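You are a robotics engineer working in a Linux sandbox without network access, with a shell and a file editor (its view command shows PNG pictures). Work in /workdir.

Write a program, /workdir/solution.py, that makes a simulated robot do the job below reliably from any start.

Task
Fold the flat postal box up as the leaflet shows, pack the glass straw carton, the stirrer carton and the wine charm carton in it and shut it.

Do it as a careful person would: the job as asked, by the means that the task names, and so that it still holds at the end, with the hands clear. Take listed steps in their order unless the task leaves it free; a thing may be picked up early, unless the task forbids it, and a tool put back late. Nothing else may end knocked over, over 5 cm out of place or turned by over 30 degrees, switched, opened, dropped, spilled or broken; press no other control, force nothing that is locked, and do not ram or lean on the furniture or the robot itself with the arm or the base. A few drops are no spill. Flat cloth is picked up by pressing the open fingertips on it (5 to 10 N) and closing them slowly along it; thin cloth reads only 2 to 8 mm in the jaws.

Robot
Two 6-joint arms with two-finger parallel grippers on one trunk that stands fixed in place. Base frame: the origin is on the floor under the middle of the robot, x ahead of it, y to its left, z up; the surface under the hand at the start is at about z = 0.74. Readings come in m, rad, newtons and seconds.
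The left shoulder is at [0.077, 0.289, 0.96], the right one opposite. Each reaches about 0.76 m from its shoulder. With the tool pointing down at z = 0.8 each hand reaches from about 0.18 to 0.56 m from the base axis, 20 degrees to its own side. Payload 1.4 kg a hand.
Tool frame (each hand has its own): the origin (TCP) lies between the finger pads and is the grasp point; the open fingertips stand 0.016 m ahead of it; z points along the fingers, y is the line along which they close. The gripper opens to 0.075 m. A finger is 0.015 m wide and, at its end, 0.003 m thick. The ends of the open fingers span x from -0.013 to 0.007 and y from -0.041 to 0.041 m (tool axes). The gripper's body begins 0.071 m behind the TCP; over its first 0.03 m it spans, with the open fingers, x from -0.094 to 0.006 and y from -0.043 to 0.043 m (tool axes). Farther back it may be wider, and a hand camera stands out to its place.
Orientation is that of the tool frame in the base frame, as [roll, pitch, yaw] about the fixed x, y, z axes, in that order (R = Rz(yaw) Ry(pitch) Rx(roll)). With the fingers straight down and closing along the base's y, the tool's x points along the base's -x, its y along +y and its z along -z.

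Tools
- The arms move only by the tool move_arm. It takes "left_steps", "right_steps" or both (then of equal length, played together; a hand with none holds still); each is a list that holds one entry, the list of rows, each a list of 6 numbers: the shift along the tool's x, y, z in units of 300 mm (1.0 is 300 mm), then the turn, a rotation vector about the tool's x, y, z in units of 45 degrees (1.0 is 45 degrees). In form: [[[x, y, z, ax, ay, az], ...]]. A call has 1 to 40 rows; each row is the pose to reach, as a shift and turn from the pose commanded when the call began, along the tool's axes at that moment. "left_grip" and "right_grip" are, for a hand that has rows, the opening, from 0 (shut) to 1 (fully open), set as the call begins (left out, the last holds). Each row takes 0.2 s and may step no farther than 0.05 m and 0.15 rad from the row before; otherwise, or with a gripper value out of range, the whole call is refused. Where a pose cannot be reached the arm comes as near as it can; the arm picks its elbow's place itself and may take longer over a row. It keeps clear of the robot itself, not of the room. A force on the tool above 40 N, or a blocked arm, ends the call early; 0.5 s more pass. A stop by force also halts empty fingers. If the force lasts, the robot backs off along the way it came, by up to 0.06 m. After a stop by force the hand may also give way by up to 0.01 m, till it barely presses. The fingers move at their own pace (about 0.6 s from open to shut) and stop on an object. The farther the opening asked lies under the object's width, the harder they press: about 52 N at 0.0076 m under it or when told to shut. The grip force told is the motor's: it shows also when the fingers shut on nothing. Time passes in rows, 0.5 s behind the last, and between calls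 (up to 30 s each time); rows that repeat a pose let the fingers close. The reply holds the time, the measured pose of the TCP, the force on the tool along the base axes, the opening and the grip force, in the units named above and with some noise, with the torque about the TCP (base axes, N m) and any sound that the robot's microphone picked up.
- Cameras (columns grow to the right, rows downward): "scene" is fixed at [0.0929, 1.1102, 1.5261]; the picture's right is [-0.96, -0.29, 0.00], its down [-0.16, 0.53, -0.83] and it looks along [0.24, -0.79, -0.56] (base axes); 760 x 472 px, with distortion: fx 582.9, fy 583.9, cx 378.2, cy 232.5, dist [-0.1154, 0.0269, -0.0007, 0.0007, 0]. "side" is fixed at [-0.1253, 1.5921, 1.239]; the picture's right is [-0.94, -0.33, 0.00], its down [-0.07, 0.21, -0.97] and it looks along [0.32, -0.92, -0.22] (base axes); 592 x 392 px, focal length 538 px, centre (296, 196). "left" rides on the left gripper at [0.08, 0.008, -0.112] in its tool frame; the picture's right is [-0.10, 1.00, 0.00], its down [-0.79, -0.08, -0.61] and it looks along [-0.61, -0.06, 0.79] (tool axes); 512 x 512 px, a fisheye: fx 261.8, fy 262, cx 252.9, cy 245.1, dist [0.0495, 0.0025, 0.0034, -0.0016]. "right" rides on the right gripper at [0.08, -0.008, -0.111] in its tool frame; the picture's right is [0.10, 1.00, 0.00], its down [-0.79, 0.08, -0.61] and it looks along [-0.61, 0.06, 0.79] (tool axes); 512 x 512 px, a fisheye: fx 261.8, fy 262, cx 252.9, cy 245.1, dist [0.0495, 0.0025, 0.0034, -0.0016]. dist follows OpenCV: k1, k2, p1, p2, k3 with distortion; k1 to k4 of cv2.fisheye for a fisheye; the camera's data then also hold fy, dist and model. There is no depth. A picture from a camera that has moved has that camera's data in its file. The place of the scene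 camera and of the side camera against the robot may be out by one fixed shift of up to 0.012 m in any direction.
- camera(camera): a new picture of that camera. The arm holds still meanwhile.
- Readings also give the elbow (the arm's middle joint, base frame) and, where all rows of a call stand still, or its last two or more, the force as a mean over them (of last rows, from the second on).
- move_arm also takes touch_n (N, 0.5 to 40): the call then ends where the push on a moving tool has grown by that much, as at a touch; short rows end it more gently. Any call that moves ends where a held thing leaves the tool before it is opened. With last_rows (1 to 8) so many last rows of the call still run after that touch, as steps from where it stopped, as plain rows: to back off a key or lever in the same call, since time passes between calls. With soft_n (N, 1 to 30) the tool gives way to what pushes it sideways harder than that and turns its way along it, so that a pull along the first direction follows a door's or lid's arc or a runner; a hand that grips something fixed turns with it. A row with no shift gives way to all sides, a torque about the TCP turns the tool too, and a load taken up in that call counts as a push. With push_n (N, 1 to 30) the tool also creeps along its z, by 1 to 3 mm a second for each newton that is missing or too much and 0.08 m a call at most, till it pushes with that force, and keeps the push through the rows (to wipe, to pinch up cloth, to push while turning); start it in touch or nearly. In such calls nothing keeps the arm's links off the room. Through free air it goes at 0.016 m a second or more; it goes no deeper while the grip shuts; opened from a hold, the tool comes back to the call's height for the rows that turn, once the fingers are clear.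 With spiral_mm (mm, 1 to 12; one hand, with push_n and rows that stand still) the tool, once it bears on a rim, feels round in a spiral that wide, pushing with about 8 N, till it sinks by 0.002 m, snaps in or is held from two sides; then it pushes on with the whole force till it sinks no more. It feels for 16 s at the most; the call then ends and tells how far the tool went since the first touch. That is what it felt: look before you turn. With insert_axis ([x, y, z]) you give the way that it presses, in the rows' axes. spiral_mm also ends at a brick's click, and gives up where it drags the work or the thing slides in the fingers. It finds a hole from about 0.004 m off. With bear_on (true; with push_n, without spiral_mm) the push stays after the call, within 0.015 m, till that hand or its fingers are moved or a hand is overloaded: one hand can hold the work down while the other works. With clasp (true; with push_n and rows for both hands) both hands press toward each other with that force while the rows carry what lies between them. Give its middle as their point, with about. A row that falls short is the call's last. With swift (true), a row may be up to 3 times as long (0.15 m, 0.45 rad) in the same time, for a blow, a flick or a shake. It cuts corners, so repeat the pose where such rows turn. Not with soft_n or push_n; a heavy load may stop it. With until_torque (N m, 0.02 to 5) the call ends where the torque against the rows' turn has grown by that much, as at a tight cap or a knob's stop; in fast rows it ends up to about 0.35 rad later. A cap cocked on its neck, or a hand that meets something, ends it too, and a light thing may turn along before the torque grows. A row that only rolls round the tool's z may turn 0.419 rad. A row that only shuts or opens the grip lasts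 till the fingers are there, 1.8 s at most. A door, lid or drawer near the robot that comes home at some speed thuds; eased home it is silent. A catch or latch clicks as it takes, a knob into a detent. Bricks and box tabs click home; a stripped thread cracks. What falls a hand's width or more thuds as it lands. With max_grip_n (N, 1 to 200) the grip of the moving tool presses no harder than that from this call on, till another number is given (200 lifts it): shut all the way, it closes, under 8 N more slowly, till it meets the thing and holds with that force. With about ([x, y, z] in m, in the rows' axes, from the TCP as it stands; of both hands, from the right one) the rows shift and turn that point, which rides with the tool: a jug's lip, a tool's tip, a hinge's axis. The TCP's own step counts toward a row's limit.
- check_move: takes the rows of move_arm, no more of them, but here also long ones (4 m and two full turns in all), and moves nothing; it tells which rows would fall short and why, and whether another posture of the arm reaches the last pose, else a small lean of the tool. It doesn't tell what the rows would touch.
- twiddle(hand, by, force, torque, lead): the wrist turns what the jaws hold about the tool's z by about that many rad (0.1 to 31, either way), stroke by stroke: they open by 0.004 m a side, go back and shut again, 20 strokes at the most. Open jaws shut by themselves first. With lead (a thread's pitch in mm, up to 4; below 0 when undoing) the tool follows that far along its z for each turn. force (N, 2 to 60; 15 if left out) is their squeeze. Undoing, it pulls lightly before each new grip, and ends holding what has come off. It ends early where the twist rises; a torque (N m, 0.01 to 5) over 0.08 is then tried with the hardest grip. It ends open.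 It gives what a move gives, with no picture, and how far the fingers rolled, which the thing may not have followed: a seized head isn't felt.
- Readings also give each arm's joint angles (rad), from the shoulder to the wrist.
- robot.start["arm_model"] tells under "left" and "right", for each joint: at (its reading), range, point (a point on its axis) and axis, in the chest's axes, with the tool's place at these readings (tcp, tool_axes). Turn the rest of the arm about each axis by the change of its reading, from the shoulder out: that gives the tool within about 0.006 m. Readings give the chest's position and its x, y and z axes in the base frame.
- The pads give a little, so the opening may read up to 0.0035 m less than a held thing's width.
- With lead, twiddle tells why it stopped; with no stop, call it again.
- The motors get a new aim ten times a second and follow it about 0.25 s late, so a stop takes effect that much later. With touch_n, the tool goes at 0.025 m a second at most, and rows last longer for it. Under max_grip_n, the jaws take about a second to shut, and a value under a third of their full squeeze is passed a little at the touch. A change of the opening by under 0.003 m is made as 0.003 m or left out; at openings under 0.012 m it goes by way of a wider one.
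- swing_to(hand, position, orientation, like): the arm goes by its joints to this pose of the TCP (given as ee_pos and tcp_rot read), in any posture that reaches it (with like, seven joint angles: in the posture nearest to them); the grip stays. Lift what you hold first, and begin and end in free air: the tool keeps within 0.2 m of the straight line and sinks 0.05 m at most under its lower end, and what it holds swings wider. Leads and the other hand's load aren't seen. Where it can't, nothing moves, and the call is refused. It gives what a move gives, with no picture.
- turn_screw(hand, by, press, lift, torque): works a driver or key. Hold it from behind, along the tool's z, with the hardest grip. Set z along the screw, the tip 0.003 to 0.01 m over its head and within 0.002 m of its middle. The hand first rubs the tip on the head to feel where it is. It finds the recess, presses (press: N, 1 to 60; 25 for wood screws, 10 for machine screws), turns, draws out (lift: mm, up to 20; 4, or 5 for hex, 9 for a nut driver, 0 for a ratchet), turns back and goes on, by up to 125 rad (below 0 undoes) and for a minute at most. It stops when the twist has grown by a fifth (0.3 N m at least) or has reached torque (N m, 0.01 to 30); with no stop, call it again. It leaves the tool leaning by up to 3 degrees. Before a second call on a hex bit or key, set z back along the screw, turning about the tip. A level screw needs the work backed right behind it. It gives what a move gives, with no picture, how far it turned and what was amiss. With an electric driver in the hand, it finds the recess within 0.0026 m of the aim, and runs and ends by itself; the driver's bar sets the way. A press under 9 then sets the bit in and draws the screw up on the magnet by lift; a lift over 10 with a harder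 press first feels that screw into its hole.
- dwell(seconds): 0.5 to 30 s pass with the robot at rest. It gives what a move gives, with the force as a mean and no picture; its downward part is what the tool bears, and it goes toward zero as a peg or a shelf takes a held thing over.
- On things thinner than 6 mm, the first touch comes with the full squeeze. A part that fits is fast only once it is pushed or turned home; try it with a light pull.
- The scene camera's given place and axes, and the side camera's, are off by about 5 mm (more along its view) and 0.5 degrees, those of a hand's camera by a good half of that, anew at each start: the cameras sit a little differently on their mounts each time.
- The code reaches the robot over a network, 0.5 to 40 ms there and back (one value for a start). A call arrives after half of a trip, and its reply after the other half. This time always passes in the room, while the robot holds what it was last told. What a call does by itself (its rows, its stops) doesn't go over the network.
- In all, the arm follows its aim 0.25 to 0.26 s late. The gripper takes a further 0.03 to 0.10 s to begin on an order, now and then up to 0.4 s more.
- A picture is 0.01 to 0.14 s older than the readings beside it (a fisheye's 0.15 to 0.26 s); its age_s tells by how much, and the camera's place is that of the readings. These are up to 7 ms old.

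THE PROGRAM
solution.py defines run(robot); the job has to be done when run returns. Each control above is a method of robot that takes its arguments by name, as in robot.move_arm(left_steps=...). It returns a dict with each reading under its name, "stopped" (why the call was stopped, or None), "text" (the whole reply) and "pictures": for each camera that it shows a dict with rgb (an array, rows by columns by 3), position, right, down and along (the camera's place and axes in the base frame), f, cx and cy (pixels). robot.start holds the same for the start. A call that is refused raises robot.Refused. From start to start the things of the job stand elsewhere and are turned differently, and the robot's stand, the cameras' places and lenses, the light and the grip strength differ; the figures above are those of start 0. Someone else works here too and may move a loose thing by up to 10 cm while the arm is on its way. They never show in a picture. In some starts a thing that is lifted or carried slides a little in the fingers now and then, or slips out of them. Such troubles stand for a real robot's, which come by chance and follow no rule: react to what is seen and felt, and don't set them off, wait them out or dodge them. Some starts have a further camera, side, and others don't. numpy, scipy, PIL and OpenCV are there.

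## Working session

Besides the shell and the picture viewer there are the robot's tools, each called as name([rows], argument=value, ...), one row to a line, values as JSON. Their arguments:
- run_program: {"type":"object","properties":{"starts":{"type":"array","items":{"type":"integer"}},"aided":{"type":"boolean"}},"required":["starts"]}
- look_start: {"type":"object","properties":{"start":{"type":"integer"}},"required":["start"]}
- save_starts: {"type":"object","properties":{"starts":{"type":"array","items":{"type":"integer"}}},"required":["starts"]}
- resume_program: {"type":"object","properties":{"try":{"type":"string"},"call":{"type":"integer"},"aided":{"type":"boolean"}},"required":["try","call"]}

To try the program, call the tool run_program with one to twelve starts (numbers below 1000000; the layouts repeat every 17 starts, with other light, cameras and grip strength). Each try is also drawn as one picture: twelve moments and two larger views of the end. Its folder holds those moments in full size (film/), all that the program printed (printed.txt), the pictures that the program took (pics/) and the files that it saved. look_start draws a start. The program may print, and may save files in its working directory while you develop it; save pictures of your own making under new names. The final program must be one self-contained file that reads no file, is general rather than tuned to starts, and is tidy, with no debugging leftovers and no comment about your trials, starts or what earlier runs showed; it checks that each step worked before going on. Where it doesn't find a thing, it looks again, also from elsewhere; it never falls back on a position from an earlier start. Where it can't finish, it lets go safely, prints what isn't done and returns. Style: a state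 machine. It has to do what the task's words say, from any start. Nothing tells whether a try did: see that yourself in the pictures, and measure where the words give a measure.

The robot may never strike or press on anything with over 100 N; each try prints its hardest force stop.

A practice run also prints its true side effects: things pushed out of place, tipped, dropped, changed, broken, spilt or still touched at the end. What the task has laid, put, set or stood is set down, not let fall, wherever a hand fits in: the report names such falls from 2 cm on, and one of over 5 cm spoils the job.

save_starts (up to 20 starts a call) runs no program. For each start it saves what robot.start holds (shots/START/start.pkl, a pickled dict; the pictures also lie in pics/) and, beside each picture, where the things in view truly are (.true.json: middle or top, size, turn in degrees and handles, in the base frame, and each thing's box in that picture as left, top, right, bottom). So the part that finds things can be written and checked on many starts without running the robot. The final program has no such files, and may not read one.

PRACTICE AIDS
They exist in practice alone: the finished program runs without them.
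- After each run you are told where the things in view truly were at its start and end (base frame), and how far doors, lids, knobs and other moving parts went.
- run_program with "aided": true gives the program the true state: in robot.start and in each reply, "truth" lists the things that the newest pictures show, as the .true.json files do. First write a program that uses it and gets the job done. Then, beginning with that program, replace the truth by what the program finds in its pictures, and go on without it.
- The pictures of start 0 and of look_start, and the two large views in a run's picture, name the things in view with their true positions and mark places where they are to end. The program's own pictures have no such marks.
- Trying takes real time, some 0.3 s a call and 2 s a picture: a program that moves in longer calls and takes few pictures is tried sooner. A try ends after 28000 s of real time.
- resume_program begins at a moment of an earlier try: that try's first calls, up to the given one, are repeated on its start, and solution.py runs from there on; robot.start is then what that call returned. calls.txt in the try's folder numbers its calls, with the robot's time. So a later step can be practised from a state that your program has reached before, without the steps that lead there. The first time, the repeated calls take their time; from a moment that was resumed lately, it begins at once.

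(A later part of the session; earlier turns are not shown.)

View /workdir/v/a.png

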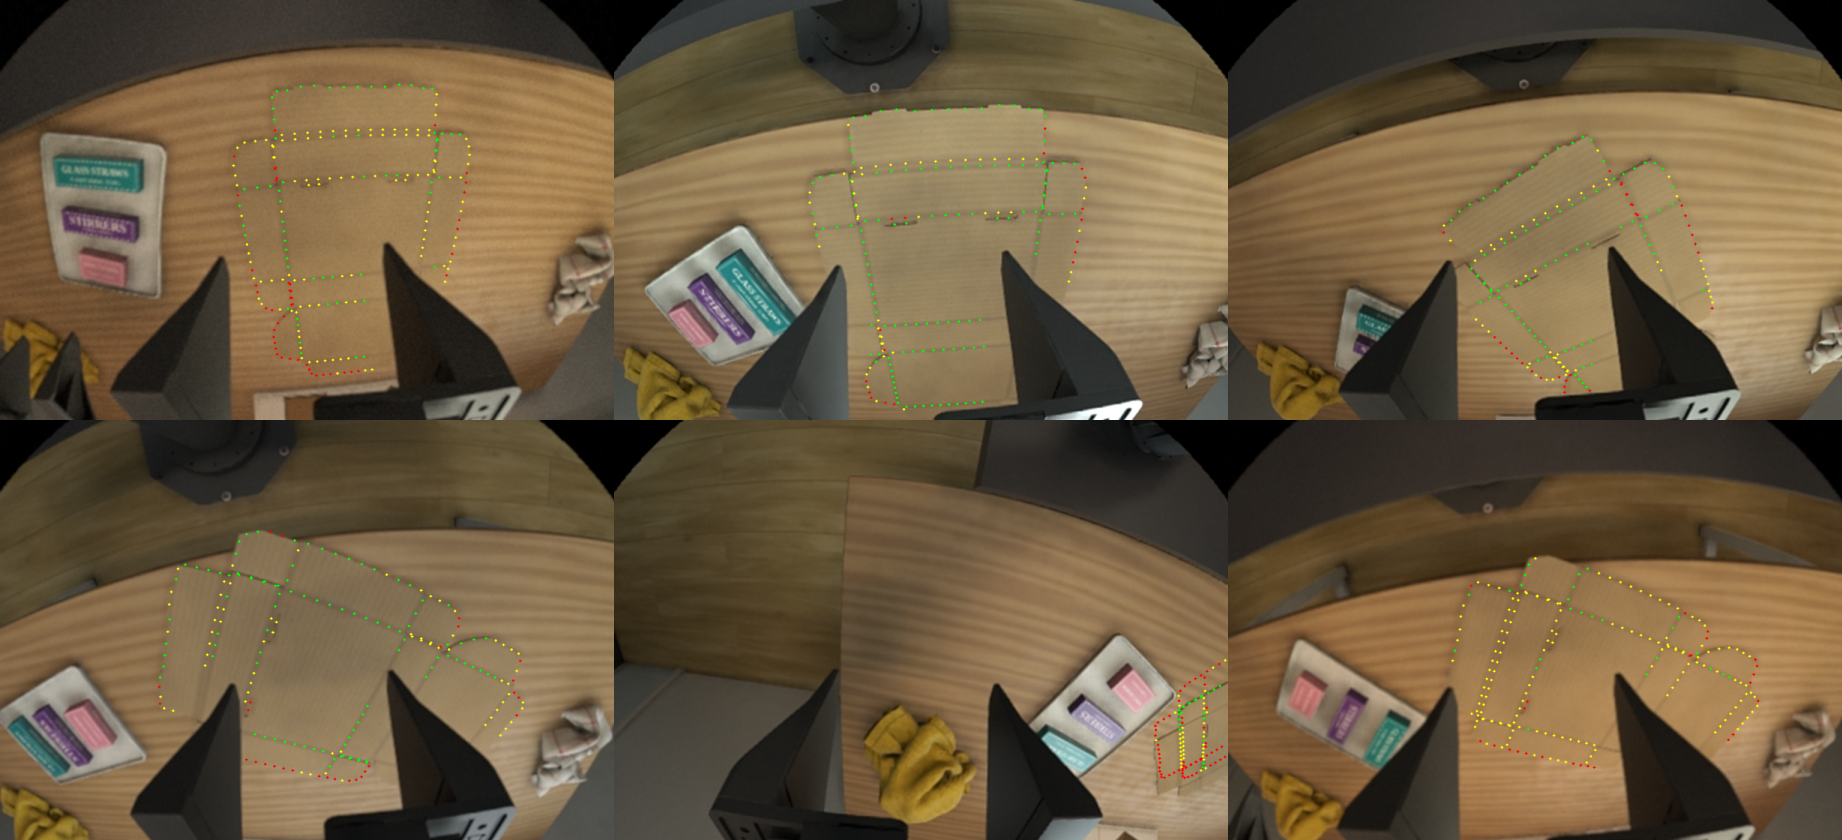

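```bash
cd /workdir/src; ls -la; wc -l a_geometry.py b_arm.py c_box.py d_room.py d1_camera.py d2_edges.py d3_tracker.py e_motion.py f_planner.py g_steps.py e2_eyes.py h_job.py stub.py aid.py; cat mk.sh
```

```text
total 236
drwxr-xr-x  2 agent agent  4096 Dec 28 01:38 .
drwxr-xr-x 10 agent agent  4096 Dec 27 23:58 ..
-rw-r--r--  1 agent agent  2954 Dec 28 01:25 a_geometry.py
-rw-r--r--  1 agent agent  5363 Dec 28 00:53 aid.py
-rw-r--r--  1 agent agent 11769 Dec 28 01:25 b_arm.py
-rw-r--r--  1 agent agent  4764 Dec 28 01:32 c_box.py
-rw-r--r--  1 agent agent  5961 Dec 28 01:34 d1_camera.py
-rw-r--r--  1 agent agent  8361 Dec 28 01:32 d2_edges.py
-rw-r--r--  1 agent agent  9762 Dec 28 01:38 d3_tracker.py
-rw-r--r--  1 agent agent  1157 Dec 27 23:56 d_room.py
-rw-r--r--  1 agent agent  2753 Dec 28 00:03 e2_eyes.py
-rw-r--r--  1 agent agent 10947 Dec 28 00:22 e_motion.py
-rw-r--r--  1 agent agent 11650 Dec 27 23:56 f_planner.py
-rw-r--r--  1 agent agent   560 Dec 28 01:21 forces.py
-rw-r--r--  1 agent agent 22807 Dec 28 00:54 g_steps.py
-rw-r--r--  1 agent agent 15178 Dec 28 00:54 h_job.py
-rwxr-xr-x  1 agent agent   234 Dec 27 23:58 mk.sh
-rw-r--r--  1 agent agent   616 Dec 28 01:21 mont.py
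-rw-r--r--  1 agent agent   754 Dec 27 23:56 off.py
-rw-r--r--  1 agent agent   897 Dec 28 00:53 rec.py
-rw-r--r--  1 agent agent  1541 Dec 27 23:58 stub.py
-rw-r--r--  1 agent agent  1198 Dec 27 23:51 t0.py
-rw-r--r--  1 agent agent  1233 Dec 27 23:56 t1.py
-rw-r--r--  1 agent agent   684 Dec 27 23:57 t2.py
-rw-r--r--  1 agent agent   511 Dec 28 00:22 t3.py
-rw-r--r--  1 agent agent   970 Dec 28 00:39 t4.py
-rw-r--r--  1 agent agent  1567 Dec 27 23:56 truth.py
-rw-r--r--  1 agent agent   158 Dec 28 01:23 v1.py
-rw-r--r--  1 agent agent   301 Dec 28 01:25 v2.py
-rw-r--r--  1 agent agent   923 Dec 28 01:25 v3.py
-rw-r--r--  1 agent agent  1336 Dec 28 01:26 v4.py
-rw-r--r--  1 agent agent  2547 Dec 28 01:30 v5.py
-rw-r--r--  1 agent agent  1802 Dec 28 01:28 v6.py
-rw-r--r--  1 agent agent   636 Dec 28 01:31 v7.py
-rw-r--r--  1 agent agent   855 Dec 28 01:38 v8.py
-rw-r--r--  1 agent agent   556 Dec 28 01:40 v9.py
-rw-r--r--  1 agent agent  2424 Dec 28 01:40 voff.py
-rw-r--r--  1 agent agent     1 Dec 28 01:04 x.py
   110 a_geometry.py
   247 b_arm.py
   101 c_box.py
    26 d_room.py
   123 d1_camera.py
   141 d2_edges.py
   176 d3_tracker.py
   220 e_motion.py
   224 f_planner.py
   413 g_steps.py
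    61 e2_eyes.py
   360 h_job.py
    21 stub.py
    78 aid.py
  2301 total
#!/bin/sh
# mk.sh [extra dev files]
cd /workdir/src
cat a_geometry.py b_arm.py c_box.py d_room.py ${SIGHT:-d_sight.py} e_motion.py f_planner.py g_steps.py e2_eyes.py h_job.py "$@" > ../solution.py
python3 -m py_compile ../solution.py
```

```bash
cd /workdir/src; cat a_geometry.py b_arm.py c_box.py d_room.py
```

```text
"""Fold a flat postal box, pack three cartons in it and shut it.

The parts, in their order: geometry, the arms, the model of the box, sight, motion,
the planner, the steps that it chooses among, and the state machine that does the job.
Lengths are in metres and forces in newtons; joints are in radians, other angles in degrees.
"""
import re
from collections import Counter, defaultdict, namedtuple
from functools import cached_property, lru_cache, partial
from itertools import product

import cv2
import numpy as np
from scipy import ndimage
from scipy.spatial.distance import cdist
from scipy.spatial.transform import Rotation

# ======================================================================== geometry

X, Y, UP = np.eye(3)
NOTHING = np.zeros(3)
TABLE = 0.74


class Trouble(Exception):
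    """A step cannot go on as it was planned."""


def norm(vectors):
    return np.sqrt(np.square(vectors).sum(-1))


def dot(a, b):
    return (a * b).sum(-1)


def unit(vectors):
    return vectors / norm(vectors)[..., None]


def cross(a, b):
    a, b = np.asarray(a), np.asarray(b)
    return a[..., [1, 2, 0]] * b[..., [2, 0, 1]] - a[..., [2, 0, 1]] * b[..., [1, 2, 0]]


def rotation(vector):
    return cv2.Rodrigues(np.array(vector, float))[0]


def rotation_vector(axes):
    return cv2.Rodrigues(np.array(axes))[0].ravel()


def about(axis, degrees):
    return rotation(axis * np.radians(degrees))


def spin(axis, radians):
    """Rotations about the coordinate axis with that number, for an array of angles."""
    i, j = (axis + 1) % 3, (axis + 2) % 3
    axes = np.zeros(np.shape(radians) + (3, 3))
    axes[..., axis, axis] = 1
    axes[..., i, i] = axes[..., j, j] = np.cos(radians)
    axes[..., j, i] = np.sin(radians)
    axes[..., i, j] = -axes[..., j, i]
    return axes


def pose(point, axes=np.eye(3)):
    matrix = np.zeros(np.shape(point)[:-1] + (4, 4))
    matrix[..., :3, :3], matrix[..., :3, 3], matrix[..., 3, 3] = axes, point, 1
    return matrix


def nudge(change):
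    """The pose that is given as a shift and a rotation vector."""
    return pose(change[:3], rotation(change[3:]))


def inverse(matrix):
    return np.linalg.inv(matrix)


def apply(matrix, points):
    """Carry one point or a list of points by a pose, or by each of an array of poses."""
    points = np.asarray(points, float)
    origin = matrix[..., :3, 3] if points.ndim == 1 else matrix[..., None, :3, 3]
    return points @ matrix[..., :3, :3].swapaxes(-1, -2) + origin


def frame(z, x):
    z = unit(z)
    x = unit(x - z * (x @ z))
    return np.column_stack([x, cross(z, x), z])


def on_table(place):
    """The pose of what lies on the table at (x, y, heading)."""
    place = np.asarray(place, float)
    return pose(place * [1, 1, 0] + UP * TABLE, spin(2, np.radians(place[..., 2])))


def azimuth(direction):
    return np.degrees(np.arctan2(direction[1], direction[0]))


def wrap(degrees):
    return (degrees + 180) % 360 - 180


# ======================================================================== the arms

SIDE = {'left': 1, 'right': -1}
OTHER = {'left': 'right', 'right': 'left'}
SHOULDER = {hand: np.array([0.06, 0.3 * side, 0.96]) for hand, side in SIDE.items()}
LIMITS = np.array([[-2.58, -1.535, 0.035, -1.535, 0.035, -2.059],
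                   [3.01, 2.059, 3.054, 1.535, 3.106, 2.059]])
UPPER_ARM, FOREARM, WRIST = 0.264, np.array([0.245, 0, 0.06]), 0.074
FLANGE, TOOL = about(Y, 90), np.array([0.044, 0, 0.1663])
TIP = np.array([0, 0, 0.015])
WIDE = 0.075
DOWN = frame(-UP, -X)

STIFFNESS = np.array([80, 80, 80, 11, 10.5, 10])            # N m per rad that the command is ahead
DRAG = np.array([4.5, 12.5, 9, 8, 8.5, 6]) * 1e-3           # rad by which friction keeps a joint behind
FLEX = np.array([1.5, 0.7, 0.7, 4.3, 2.8, 3]) * 1e-3        # rad per N m that the readings do not show
PLAY = np.array([3.3, 0.6, 0, 0.2, 1.1, 0.4]) * 1e-3        # rad of backlash
MASSES = np.array([1.3, 0.9, 0.45, 0.35, 0.65])

# An arm's faults: the zeros of its joints, then shift and turn of its shoulder and of its camera's mount.
USUAL_FAULTS = np.r_[np.zeros(8), -0.002, -0.002, -0.015, np.zeros(7)]
FAULT_SPREAD = np.r_[8, 14, 10, 33, 26, 30, 9, 3, 3, 4, 5, 2, 3, 2, 3, 5, 5, 5] * 1e-3

Links = namedtuple('Links', 'shoulder elbow wrist centre wrist_axes tool')


def limit_margin(joints):
    return np.minimum(joints - LIMITS[0], LIMITS[1] - joints).min(-1)


def solve_arm(hand, tool):
    """The joints for tool poses, and how far these are from a limit (below 0: out of reach)."""
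    side, axes = SIDE[hand], tool[..., :3, :3]
    centre = tool[..., :3, 3] - axes @ TOOL - SHOULDER[hand]
    swing = np.arctan2(centre[..., 1], centre[..., 0])
    local = spin(2, -swing) @ axes @ FLANGE.T
    pitch = (np.arctan2(-local[..., 2, 0], local[..., 0, 0]) + np.pi / 2) % (2 * np.pi) - np.pi / 2
    yaw = np.arcsin(np.clip(local[..., 1, 0], -1, 1))
    roll = np.arctan2(-local[..., 1, 2], local[..., 1, 1])
    out = norm(centre[..., :2]) - 0.02 - WRIST * np.cos(pitch)
    up = centre[..., 2] + WRIST * np.sin(pitch)
    span, forearm = np.hypot(out, up), norm(FOREARM)
    bend = np.arccos(np.clip((span ** 2 - UPPER_ARM ** 2 - forearm ** 2) / (2 * UPPER_ARM * forearm), -1, 1))
    lift = np.arctan2(out, up) - np.arctan2(forearm * np.sin(bend), UPPER_ARM + forearm * np.cos(bend))
    elbow = bend + np.arctan2(FOREARM[2], FOREARM[0])
    joints = np.stack([-side * swing, lift, elbow, pitch - lift - elbow + np.pi / 2,
                       np.pi / 2 + side * yaw, -side * roll], -1)
    return joints, np.minimum(limit_margin(joints), (UPPER_ARM + forearm - 0.009 - span) * 10)


def links_at(hand, joints):
    side = SIDE[hand]
    swing, lift, elbow, pitch, yaw, roll = np.moveaxis(joints, -1, 0)
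    base = spin(2, -side * swing)
    forearm = base @ spin(1, lift + elbow - np.pi / 2)
    wrist_axes = forearm @ spin(1, pitch)
    axes = wrist_axes @ spin(2, side * (yaw - np.pi / 2)) @ spin(0, -side * roll) @ FLANGE
    shoulder = SHOULDER[hand] + base[..., 0] * 0.02
    elbow = shoulder + (base @ spin(1, lift))[..., 2] * UPPER_ARM
    wrist = elbow + forearm @ FOREARM
    centre = wrist + wrist_axes[..., 0] * WRIST
    return Links(shoulder, elbow, wrist, centre, wrist_axes, pose(centre + axes @ TOOL, axes))


def joint_lines(hand, links):
    """The axes of the six joints, and a point on each."""
    side, level = SIDE[hand], links.wrist_axes[..., 1]
    axes = -side * UP, level, level, level, side * links.wrist_axes[..., 2], -side * links.tool[..., :3, 2]
    points = SHOULDER[hand], links.shoulder, links.elbow, links.wrist, links.centre, links.centre
    return np.stack(np.broadcast_arrays(*axes), -2), np.stack(np.broadcast_arrays(*points), -2)


def jacobian(hand, joints):
    """One row for each joint: the shift and the turn that it gives the tool."""
    links = links_at(hand, joints)
    axes, points = joint_lines(hand, links)
    return np.concatenate([cross(axes, links.tool[..., None, :3, 3] - points), axes], -1)


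def weight_torques(hand, joints):
    links = links_at(hand, joints)
    axes, points = joint_lines(hand, links)
    middles = np.vstack([(points[1:4] + points[2:5]) / 2, links.centre + links.tool[:3, 2] * 0.02,
                         apply(links.tool, [-0.038, 0, -0.09])])
    levers = np.array([MASSES[j:] @ (middles[j:] - points[j + 1]) for j in range(5)])
    return np.r_[0, (cross(levers, -9.81 * UP) * axes[1:]).sum(1)]


def shoulder_fault(hand, faults):
    turn = rotation(faults[9:12])
    return pose(SHOULDER[hand] + faults[6:9] - turn @ SHOULDER[hand], turn)


def true_tool(hand, faults, joints):
    return shoulder_fault(hand, faults) @ links_at(hand, joints + faults[:6]).tool


def _gripper_balls():
    """Rows of x, y, z, radius, and the side to which the ball goes as the jaws open."""
    balls = []
    for z, thickness, belly, count in ((0.013, 0.003, -0.005, 2), (0, 0.005, -0.016, 2), (-0.018, 0.009, -0.031, 3),
                                       (-0.038, 0.016, -0.048, 4), (-0.056, 0.024, -0.05, 3)):
        radius = thickness / 2
        balls += [(x, side * radius, z, radius, side)
                  for x in np.linspace(belly + radius, 0.007 - radius, count) for side in (1, -1)]
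    balls += [(x, y, -0.085, 0.019, 0) for x in (-0.078, -0.044, -0.01) for y in (-0.028, 0, 0.028)]
    balls += [(-0.044, 0, -0.12, 0.033, 0), (-0.044, 0, -0.16, 0.036, 0), (0.01, 0, -0.122, 0.012, 0),
              (0.04, 0, -0.122, 0.012, 0), (0.085, 0, -0.118, 0.024, 0)]
    return np.array(balls)


# For keeping clear, an arm is a set of balls: first the fingers, then the rest of the gripper, then the links.
GRIPPER = _gripper_balls()
FINGERS = np.count_nonzero(GRIPPER[:, 4])
RADII = np.r_[GRIPPER[:, 3], 0.035, 0.036, 0.04, [0.036] * 5, [0.045] * 4]
BULK = np.r_[0:FINGERS:3, FINGERS:len(RADII)]


def gripper_balls(tool, opening):
    return apply(tool, GRIPPER[:, :3] + np.multiply.outer(opening / 2, GRIPPER[:, 4:] * Y))


def arm_balls(hand, joints, opening):
    shoulder, elbow, wrist, centre, wrist_axes, tool = links_at(hand, joints)
    knee = elbow + 0.03 * unit(elbow - (shoulder + wrist) / 2)
    balls = [centre + wrist_axes[..., 2] * 0.05, (wrist + centre) / 2 + wrist_axes[..., 2] * 0.03, wrist]
    balls += [wrist + (knee - wrist) * share for share in np.linspace(0.15, 0.95, 5)]
    balls += [elbow + (shoulder - elbow) * share for share in np.linspace(0, 0.6, 4)]
    return np.concatenate([gripper_balls(tool, opening), np.stack(balls, -2)], -2)


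def apart(arms, others):
    """The gap between each arm of `arms` (..., balls, 3) and the nearest of all the `others`."""
    balls, others = arms[..., BULK, :], others[..., BULK, :].reshape(-1, 3)
    gaps = cdist(balls.reshape(-1, 3), others) - np.resize(RADII[BULK], len(others))
    return (gaps.min(1).reshape(balls.shape[:-1]) - RADII[BULK]).min(-1)


class Way:
    """The tool's point `at` stands at `point`, with the tool's `axes`, and pushes with `force` and `torque`."""

    def __init__(self, point, axes, force=NOTHING, at=TIP, torque=NOTHING):
        self.point, self.axes, self.force, self.at, self.torque = np.array(point, float), axes, force, at, torque

    @property
    def tool(self):
        return pose(self.point - self.axes @ self.at, self.axes)

    @property
    def wrench(self):
        return np.concatenate([self.force, cross(self.axes @ self.at, self.force) + self.torque])

    def within(self, matrix):
        axes = matrix[:3, :3]
        return Way(apply(matrix, self.point), axes @ self.axes, axes @ self.force, self.at, axes @ self.torque)

    def shifted(self, shift=NOTHING):
        """This way, shifted and without its push."""
        return Way(self.point + shift, self.axes, at=self.at)

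    def pushing(self, force):
        return Way(self.point, self.axes, force, self.at)

    def adjusted(self, shift, force=NOTHING):
        return Way(self.point + shift, self.axes, self.force + force, self.at, self.torque)

    def withdrawn(self, distance):
        return self.shifted(-self.axes[:, 2] * distance)

    def toward(self, goal, share):
        point = apply(self.tool, goal.at)
        torque = self.torque + cross(self.point - point, self.force)
        axes = rotation(rotation_vector(goal.axes @ self.axes.T) * share) @ self.axes
        return Way(point + (goal.point - point) * share, axes, self.force + (goal.force - self.force) * share,
                   goal.at, torque + (goal.torque - torque) * share)

    def steps_to(self, goal, step, turn):
        """Ways up to the goal, of which none is far from the last or pushes much harder."""
        ramp = 1 if norm(self.force) < 1.5 and norm(goal.force) < 4.5 else 2.5
        count = max(1, norm(goal.point - apply(self.tool, goal.at)) / step, norm(goal.force - self.force) / ramp,
                    norm(goal.tool[:3, 3] - self.tool[:3, 3]) / 0.03,
                    norm(rotation_vector(goal.axes @ self.axes.T)) / turn)
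        count = int(np.ceil(count - 1e-6))
        return [self.toward(goal, (k + 1) / count) for k in range(count)]


def way_of(tool):
    return Way(apply(tool, TIP), tool[:3, :3])


class Arm:
    """Where an arm truly is, and what has to be commanded to bring it somewhere."""

    def __init__(self, hand, reply):
        self.hand, self.faults = hand, USUAL_FAULTS.copy()
        self.sense, self.grip = np.zeros(6), WIDE
        self.read(reply)
        self.forget_aim()

    def read(self, reply):
        axes = Rotation.from_euler('xyz', reply[self.hand + '_tcp_rot']).as_matrix()
        self.reading = pose(reply[self.hand + '_ee_pos'], axes)
        self.joints = solve_arm(self.hand, self.reading)[0]
        self.opening = reply[self.hand + '_opening']

    def forget_aim(self):
        """Take the readings for the command, as the robot does after a stop."""
        self.command, self.aimed, self.torques, self.adrift = self.reading, self.joints, np.zeros(6), True
        self.way = way_of(self.tool)

    @property
    def bent_joints(self):
        return self.joints + FLEX * (weight_torques(self.hand, self.joints) - self.torques) - PLAY * self.sense

    @property
    def tool(self):
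        return true_tool(self.hand, self.faults, self.bent_joints)

    @property
    def point(self):
        """Where the point of the tool that is being steered has got to."""
        return apply(self.tool, self.way.at)

    @property
    def balls(self):
        """The arm as it stands and as it is commanded: the robot keeps the other arm clear of both."""
        return arm_balls(self.hand, solve_arm(self.hand, np.array([self.way.tool, self.command]))[0], self.opening)

    @property
    def true_balls(self):
        balls = arm_balls(self.hand, self.bent_joints + self.faults[:6], self.opening)
        return apply(shoulder_fault(self.hand, self.faults), balls)

    def camera_correction(self, faults):
        """What carries the hand camera's pose, as it is given, to the true one."""
        return true_tool(self.hand, faults, self.bent_joints) @ nudge(faults[12:]) @ inverse(self.reading)

    def aim(self, way, sense=None):
        """The pose to command for a way; it makes up for the arm's faults, friction and give."""
        joints = solve_arm(self.hand, inverse(shoulder_fault(self.hand, self.faults)) @ way.tool)[0] - self.faults[:6]
        self.torques = jacobian(self.hand, joints) @ way.wrench
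        joints = joints - FLEX * (weight_torques(self.hand, joints) - self.torques)
        self.sense = np.clip(self.sense + ((joints - self.aimed) / 0.002 if sense is None else sense), -1, 1)
        self.aimed, self.way = joints, way
        return links_at(self.hand, joints + (DRAG + PLAY) * self.sense + self.torques / STIFFNESS).tool


# ======================================================================== the box
# The box's frame lies under the middle of its floor: x points to the lid, y to the left side, z up.
# A panel is given as it lies in the flat blank; its angle counts from there, toward the inside.
# The floor's own angle tips the whole box over its front crease.

CARD = 0.003
Panel = namedtuple('Panel', 'parent crease axis outline')
Hinge = namedtuple('Hinge', 'point outward normal axis')


def _panels():
    def mirrored(points):
        return [(x, -y) for x, y in points][::-1]

    def whole(half):
        return half + mirrored(half)

    side = [(-0.0732, 0.1015), (0.0732, 0.1015), (0.0732, 0.1548), (-0.0732, 0.1548)]
    back_ear = [(0.0732, 0.1035), (0.132, 0.1035), (0.132, 0.1425), (0.112, 0.1535), (0.0732, 0.1535)]
    front_ear = [(-x, y) for x, y in back_ear][::-1]
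    wing = [(0.134, 0.097), (0.266, 0.097), (0.249, 0.142), (0.187, 0.142), (0.171, 0.135), (0.156, 0.125),
            (0.143, 0.112)]
    inner = [(-0.1363, 0.0985), (-0.188, 0.0975), (-0.188, 0.074), (-0.191, 0.072), (-0.191, 0.042), (-0.188, 0.04)]
    table = {
        'floor': (None, (-0.0766, 0), -Y, whole([(0.0766, 0.1015), (-0.0766, 0.1015)])),
        'side_l': ('floor', (0, 0.1015), X, side),
        'side_r': ('floor', (0, -0.1015), -X, mirrored(side)),
        'ear_lf': ('side_l', (-0.0732, 0), Y, front_ear),
        'ear_rf': ('side_r', (-0.0732, 0), Y, mirrored(front_ear)),
        'ear_lb': ('side_l', (0.0732, 0), -Y, back_ear),
        'ear_rb': ('side_r', (0.0732, 0), -Y, mirrored(back_ear)),
        'front': ('floor', (-0.0766, 0), Y, whole([(-0.0766, 0.1025), (-0.1296, 0.1025)])),
        'top': ('front', (-0.1296, 0), Y, whole([(-0.1296, 0.0985), (-0.1363, 0.0985)])),
        'inner': ('top', (-0.1363, 0), Y, whole(inner)),
        'back': ('floor', (0.0766, 0), -Y, whole([(0.1297, 0.1015), (0.0766, 0.1015)])),
        'lid': ('back', (0.1297, 0), -Y, whole([(0.273, 0.097), (0.1297, 0.097)])),
        'wing_l': ('lid', (0, 0.097), X, wing),
        'wing_r': ('lid', (0, -0.097), -X, mirrored(wing)),
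        'flap': ('lid', (0.273, 0), -Y, whole([(0.318, 0.079), (0.273, 0.091)])),
    }
    return {name: Panel(parent, np.array([*crease, CARD / 2]), axis, np.array(outline))
            for name, (parent, crease, axis, outline) in table.items()}


PANELS = _panels()
NUMBER = {name: number for number, name in enumerate(PANELS)}
HINGES = list(PANELS)[1:]
SIDES, WINGS = ('side_l', 'side_r'), ('wing_l', 'wing_r')
EARS = ('ear_lf', 'ear_rf', 'ear_lb', 'ear_rb')
FRONT_WALL = ('front', 'top', 'inner')
PANEL_LOW = np.array([[*panel.outline.min(0), 0] for panel in PANELS.values()])
PANEL_HIGH = np.array([[*panel.outline.max(0), CARD] for panel in PANELS.values()])


def panel_poses(angles):
    """For each panel, the pose that carries it from the flat blank to its place in the box's frame."""
    return _panel_poses(tuple(angles.get(name, 0) for name in PANELS))


@lru_cache(4000)
def _panel_poses(angles):
    poses = []
    for panel, angle in zip(PANELS.values(), angles):
        turn, parent = about(panel.axis, angle), poses[NUMBER[panel.parent]] if panel.parent else np.eye(4)
        poses.append(parent @ pose(panel.crease - turn @ panel.crease, turn))
    return np.array(poses)


def panel_pose(name, angles):
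    return panel_poses(angles)[NUMBER[name]]


def hinge(name, angles):
    """A point of a panel's crease, the way from there to its free edge, its inner normal and its axis."""
    matrix, panel = panel_pose(name, angles), PANELS[name]
    axis, normal = matrix[:3, :3] @ panel.axis, matrix[:3, 2]
    return Hinge(apply(matrix, panel.crease), cross(normal, axis), normal, axis)


def with_children(name):
    return [name] + [member for child in HINGES if PANELS[child].parent == name for member in with_children(child)]


def panel_gaps(points, poses):
    """How far points (..., n, 3) are from each of the panels at poses (..., panels, 4, 4): (..., panels, n)."""
    local = (points[..., None, :, :] - poses[..., None, :3, 3]) @ poses[..., :3, :3]
    beyond = np.maximum(PANEL_LOW[:, None] - local, local - PANEL_HIGH[:, None])
    return norm(np.maximum(beyond, 0)) + np.minimum(beyond.max(-1), 0)


def outline_points(angles):
    """Points round all the panels, in the box's frame."""
    points = []
    for panel, matrix in zip(PANELS.values(), panel_poses(angles)):
        for a, b in zip(panel.outline, np.roll(panel.outline, -1, 0)):
            line = np.linspace(a, b, int(norm(b - a) / 0.04) + 1, endpoint=False)
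            points.append(apply(matrix, np.c_[line, np.zeros(len(line))]))
    points = np.vstack(points)
    return points[np.unique(np.round(points / 0.012), axis=0, return_index=True)[1]]


# ======================================================================== what stands round the box

class Room:
    """How far each place over the table is from the robot's body and from the things on the table."""

    CORNER, CELL, SHAPE = np.array([-0.1, -0.8, TABLE]), 0.01, (110, 170, 32)

    def __init__(self, taken, edge):
        """`taken` marks the cells that things fill; `edge` is the table's near edge, as x = edge[0] * y + edge[1]."""
        cells = self.cells()
        body = (cells[..., 0] < 0.165) & (np.abs(cells[..., 1]) < 0.515) & (np.abs(cells[..., 2] - 0.862) < 0.048)
        self.distances = (ndimage.distance_transform_edt(~(taken | body)) - 0.5) * self.CELL
        self.edge = edge

    @classmethod
    def cells(cls):
        return cls.CORNER + (np.moveaxis(np.indices(cls.SHAPE), 0, -1) + 0.5) * cls.CELL

    def gaps(self, points):
        index = np.clip(((points - self.CORNER) / self.CELL).astype(int), 0, np.array(self.SHAPE) - 1)
        return self.distances[index[..., 0], index[..., 1], index[..., 2]]

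    def behind_edge(self, points):
        return points[..., 0] - np.polyval(self.edge, points[..., 1])
```

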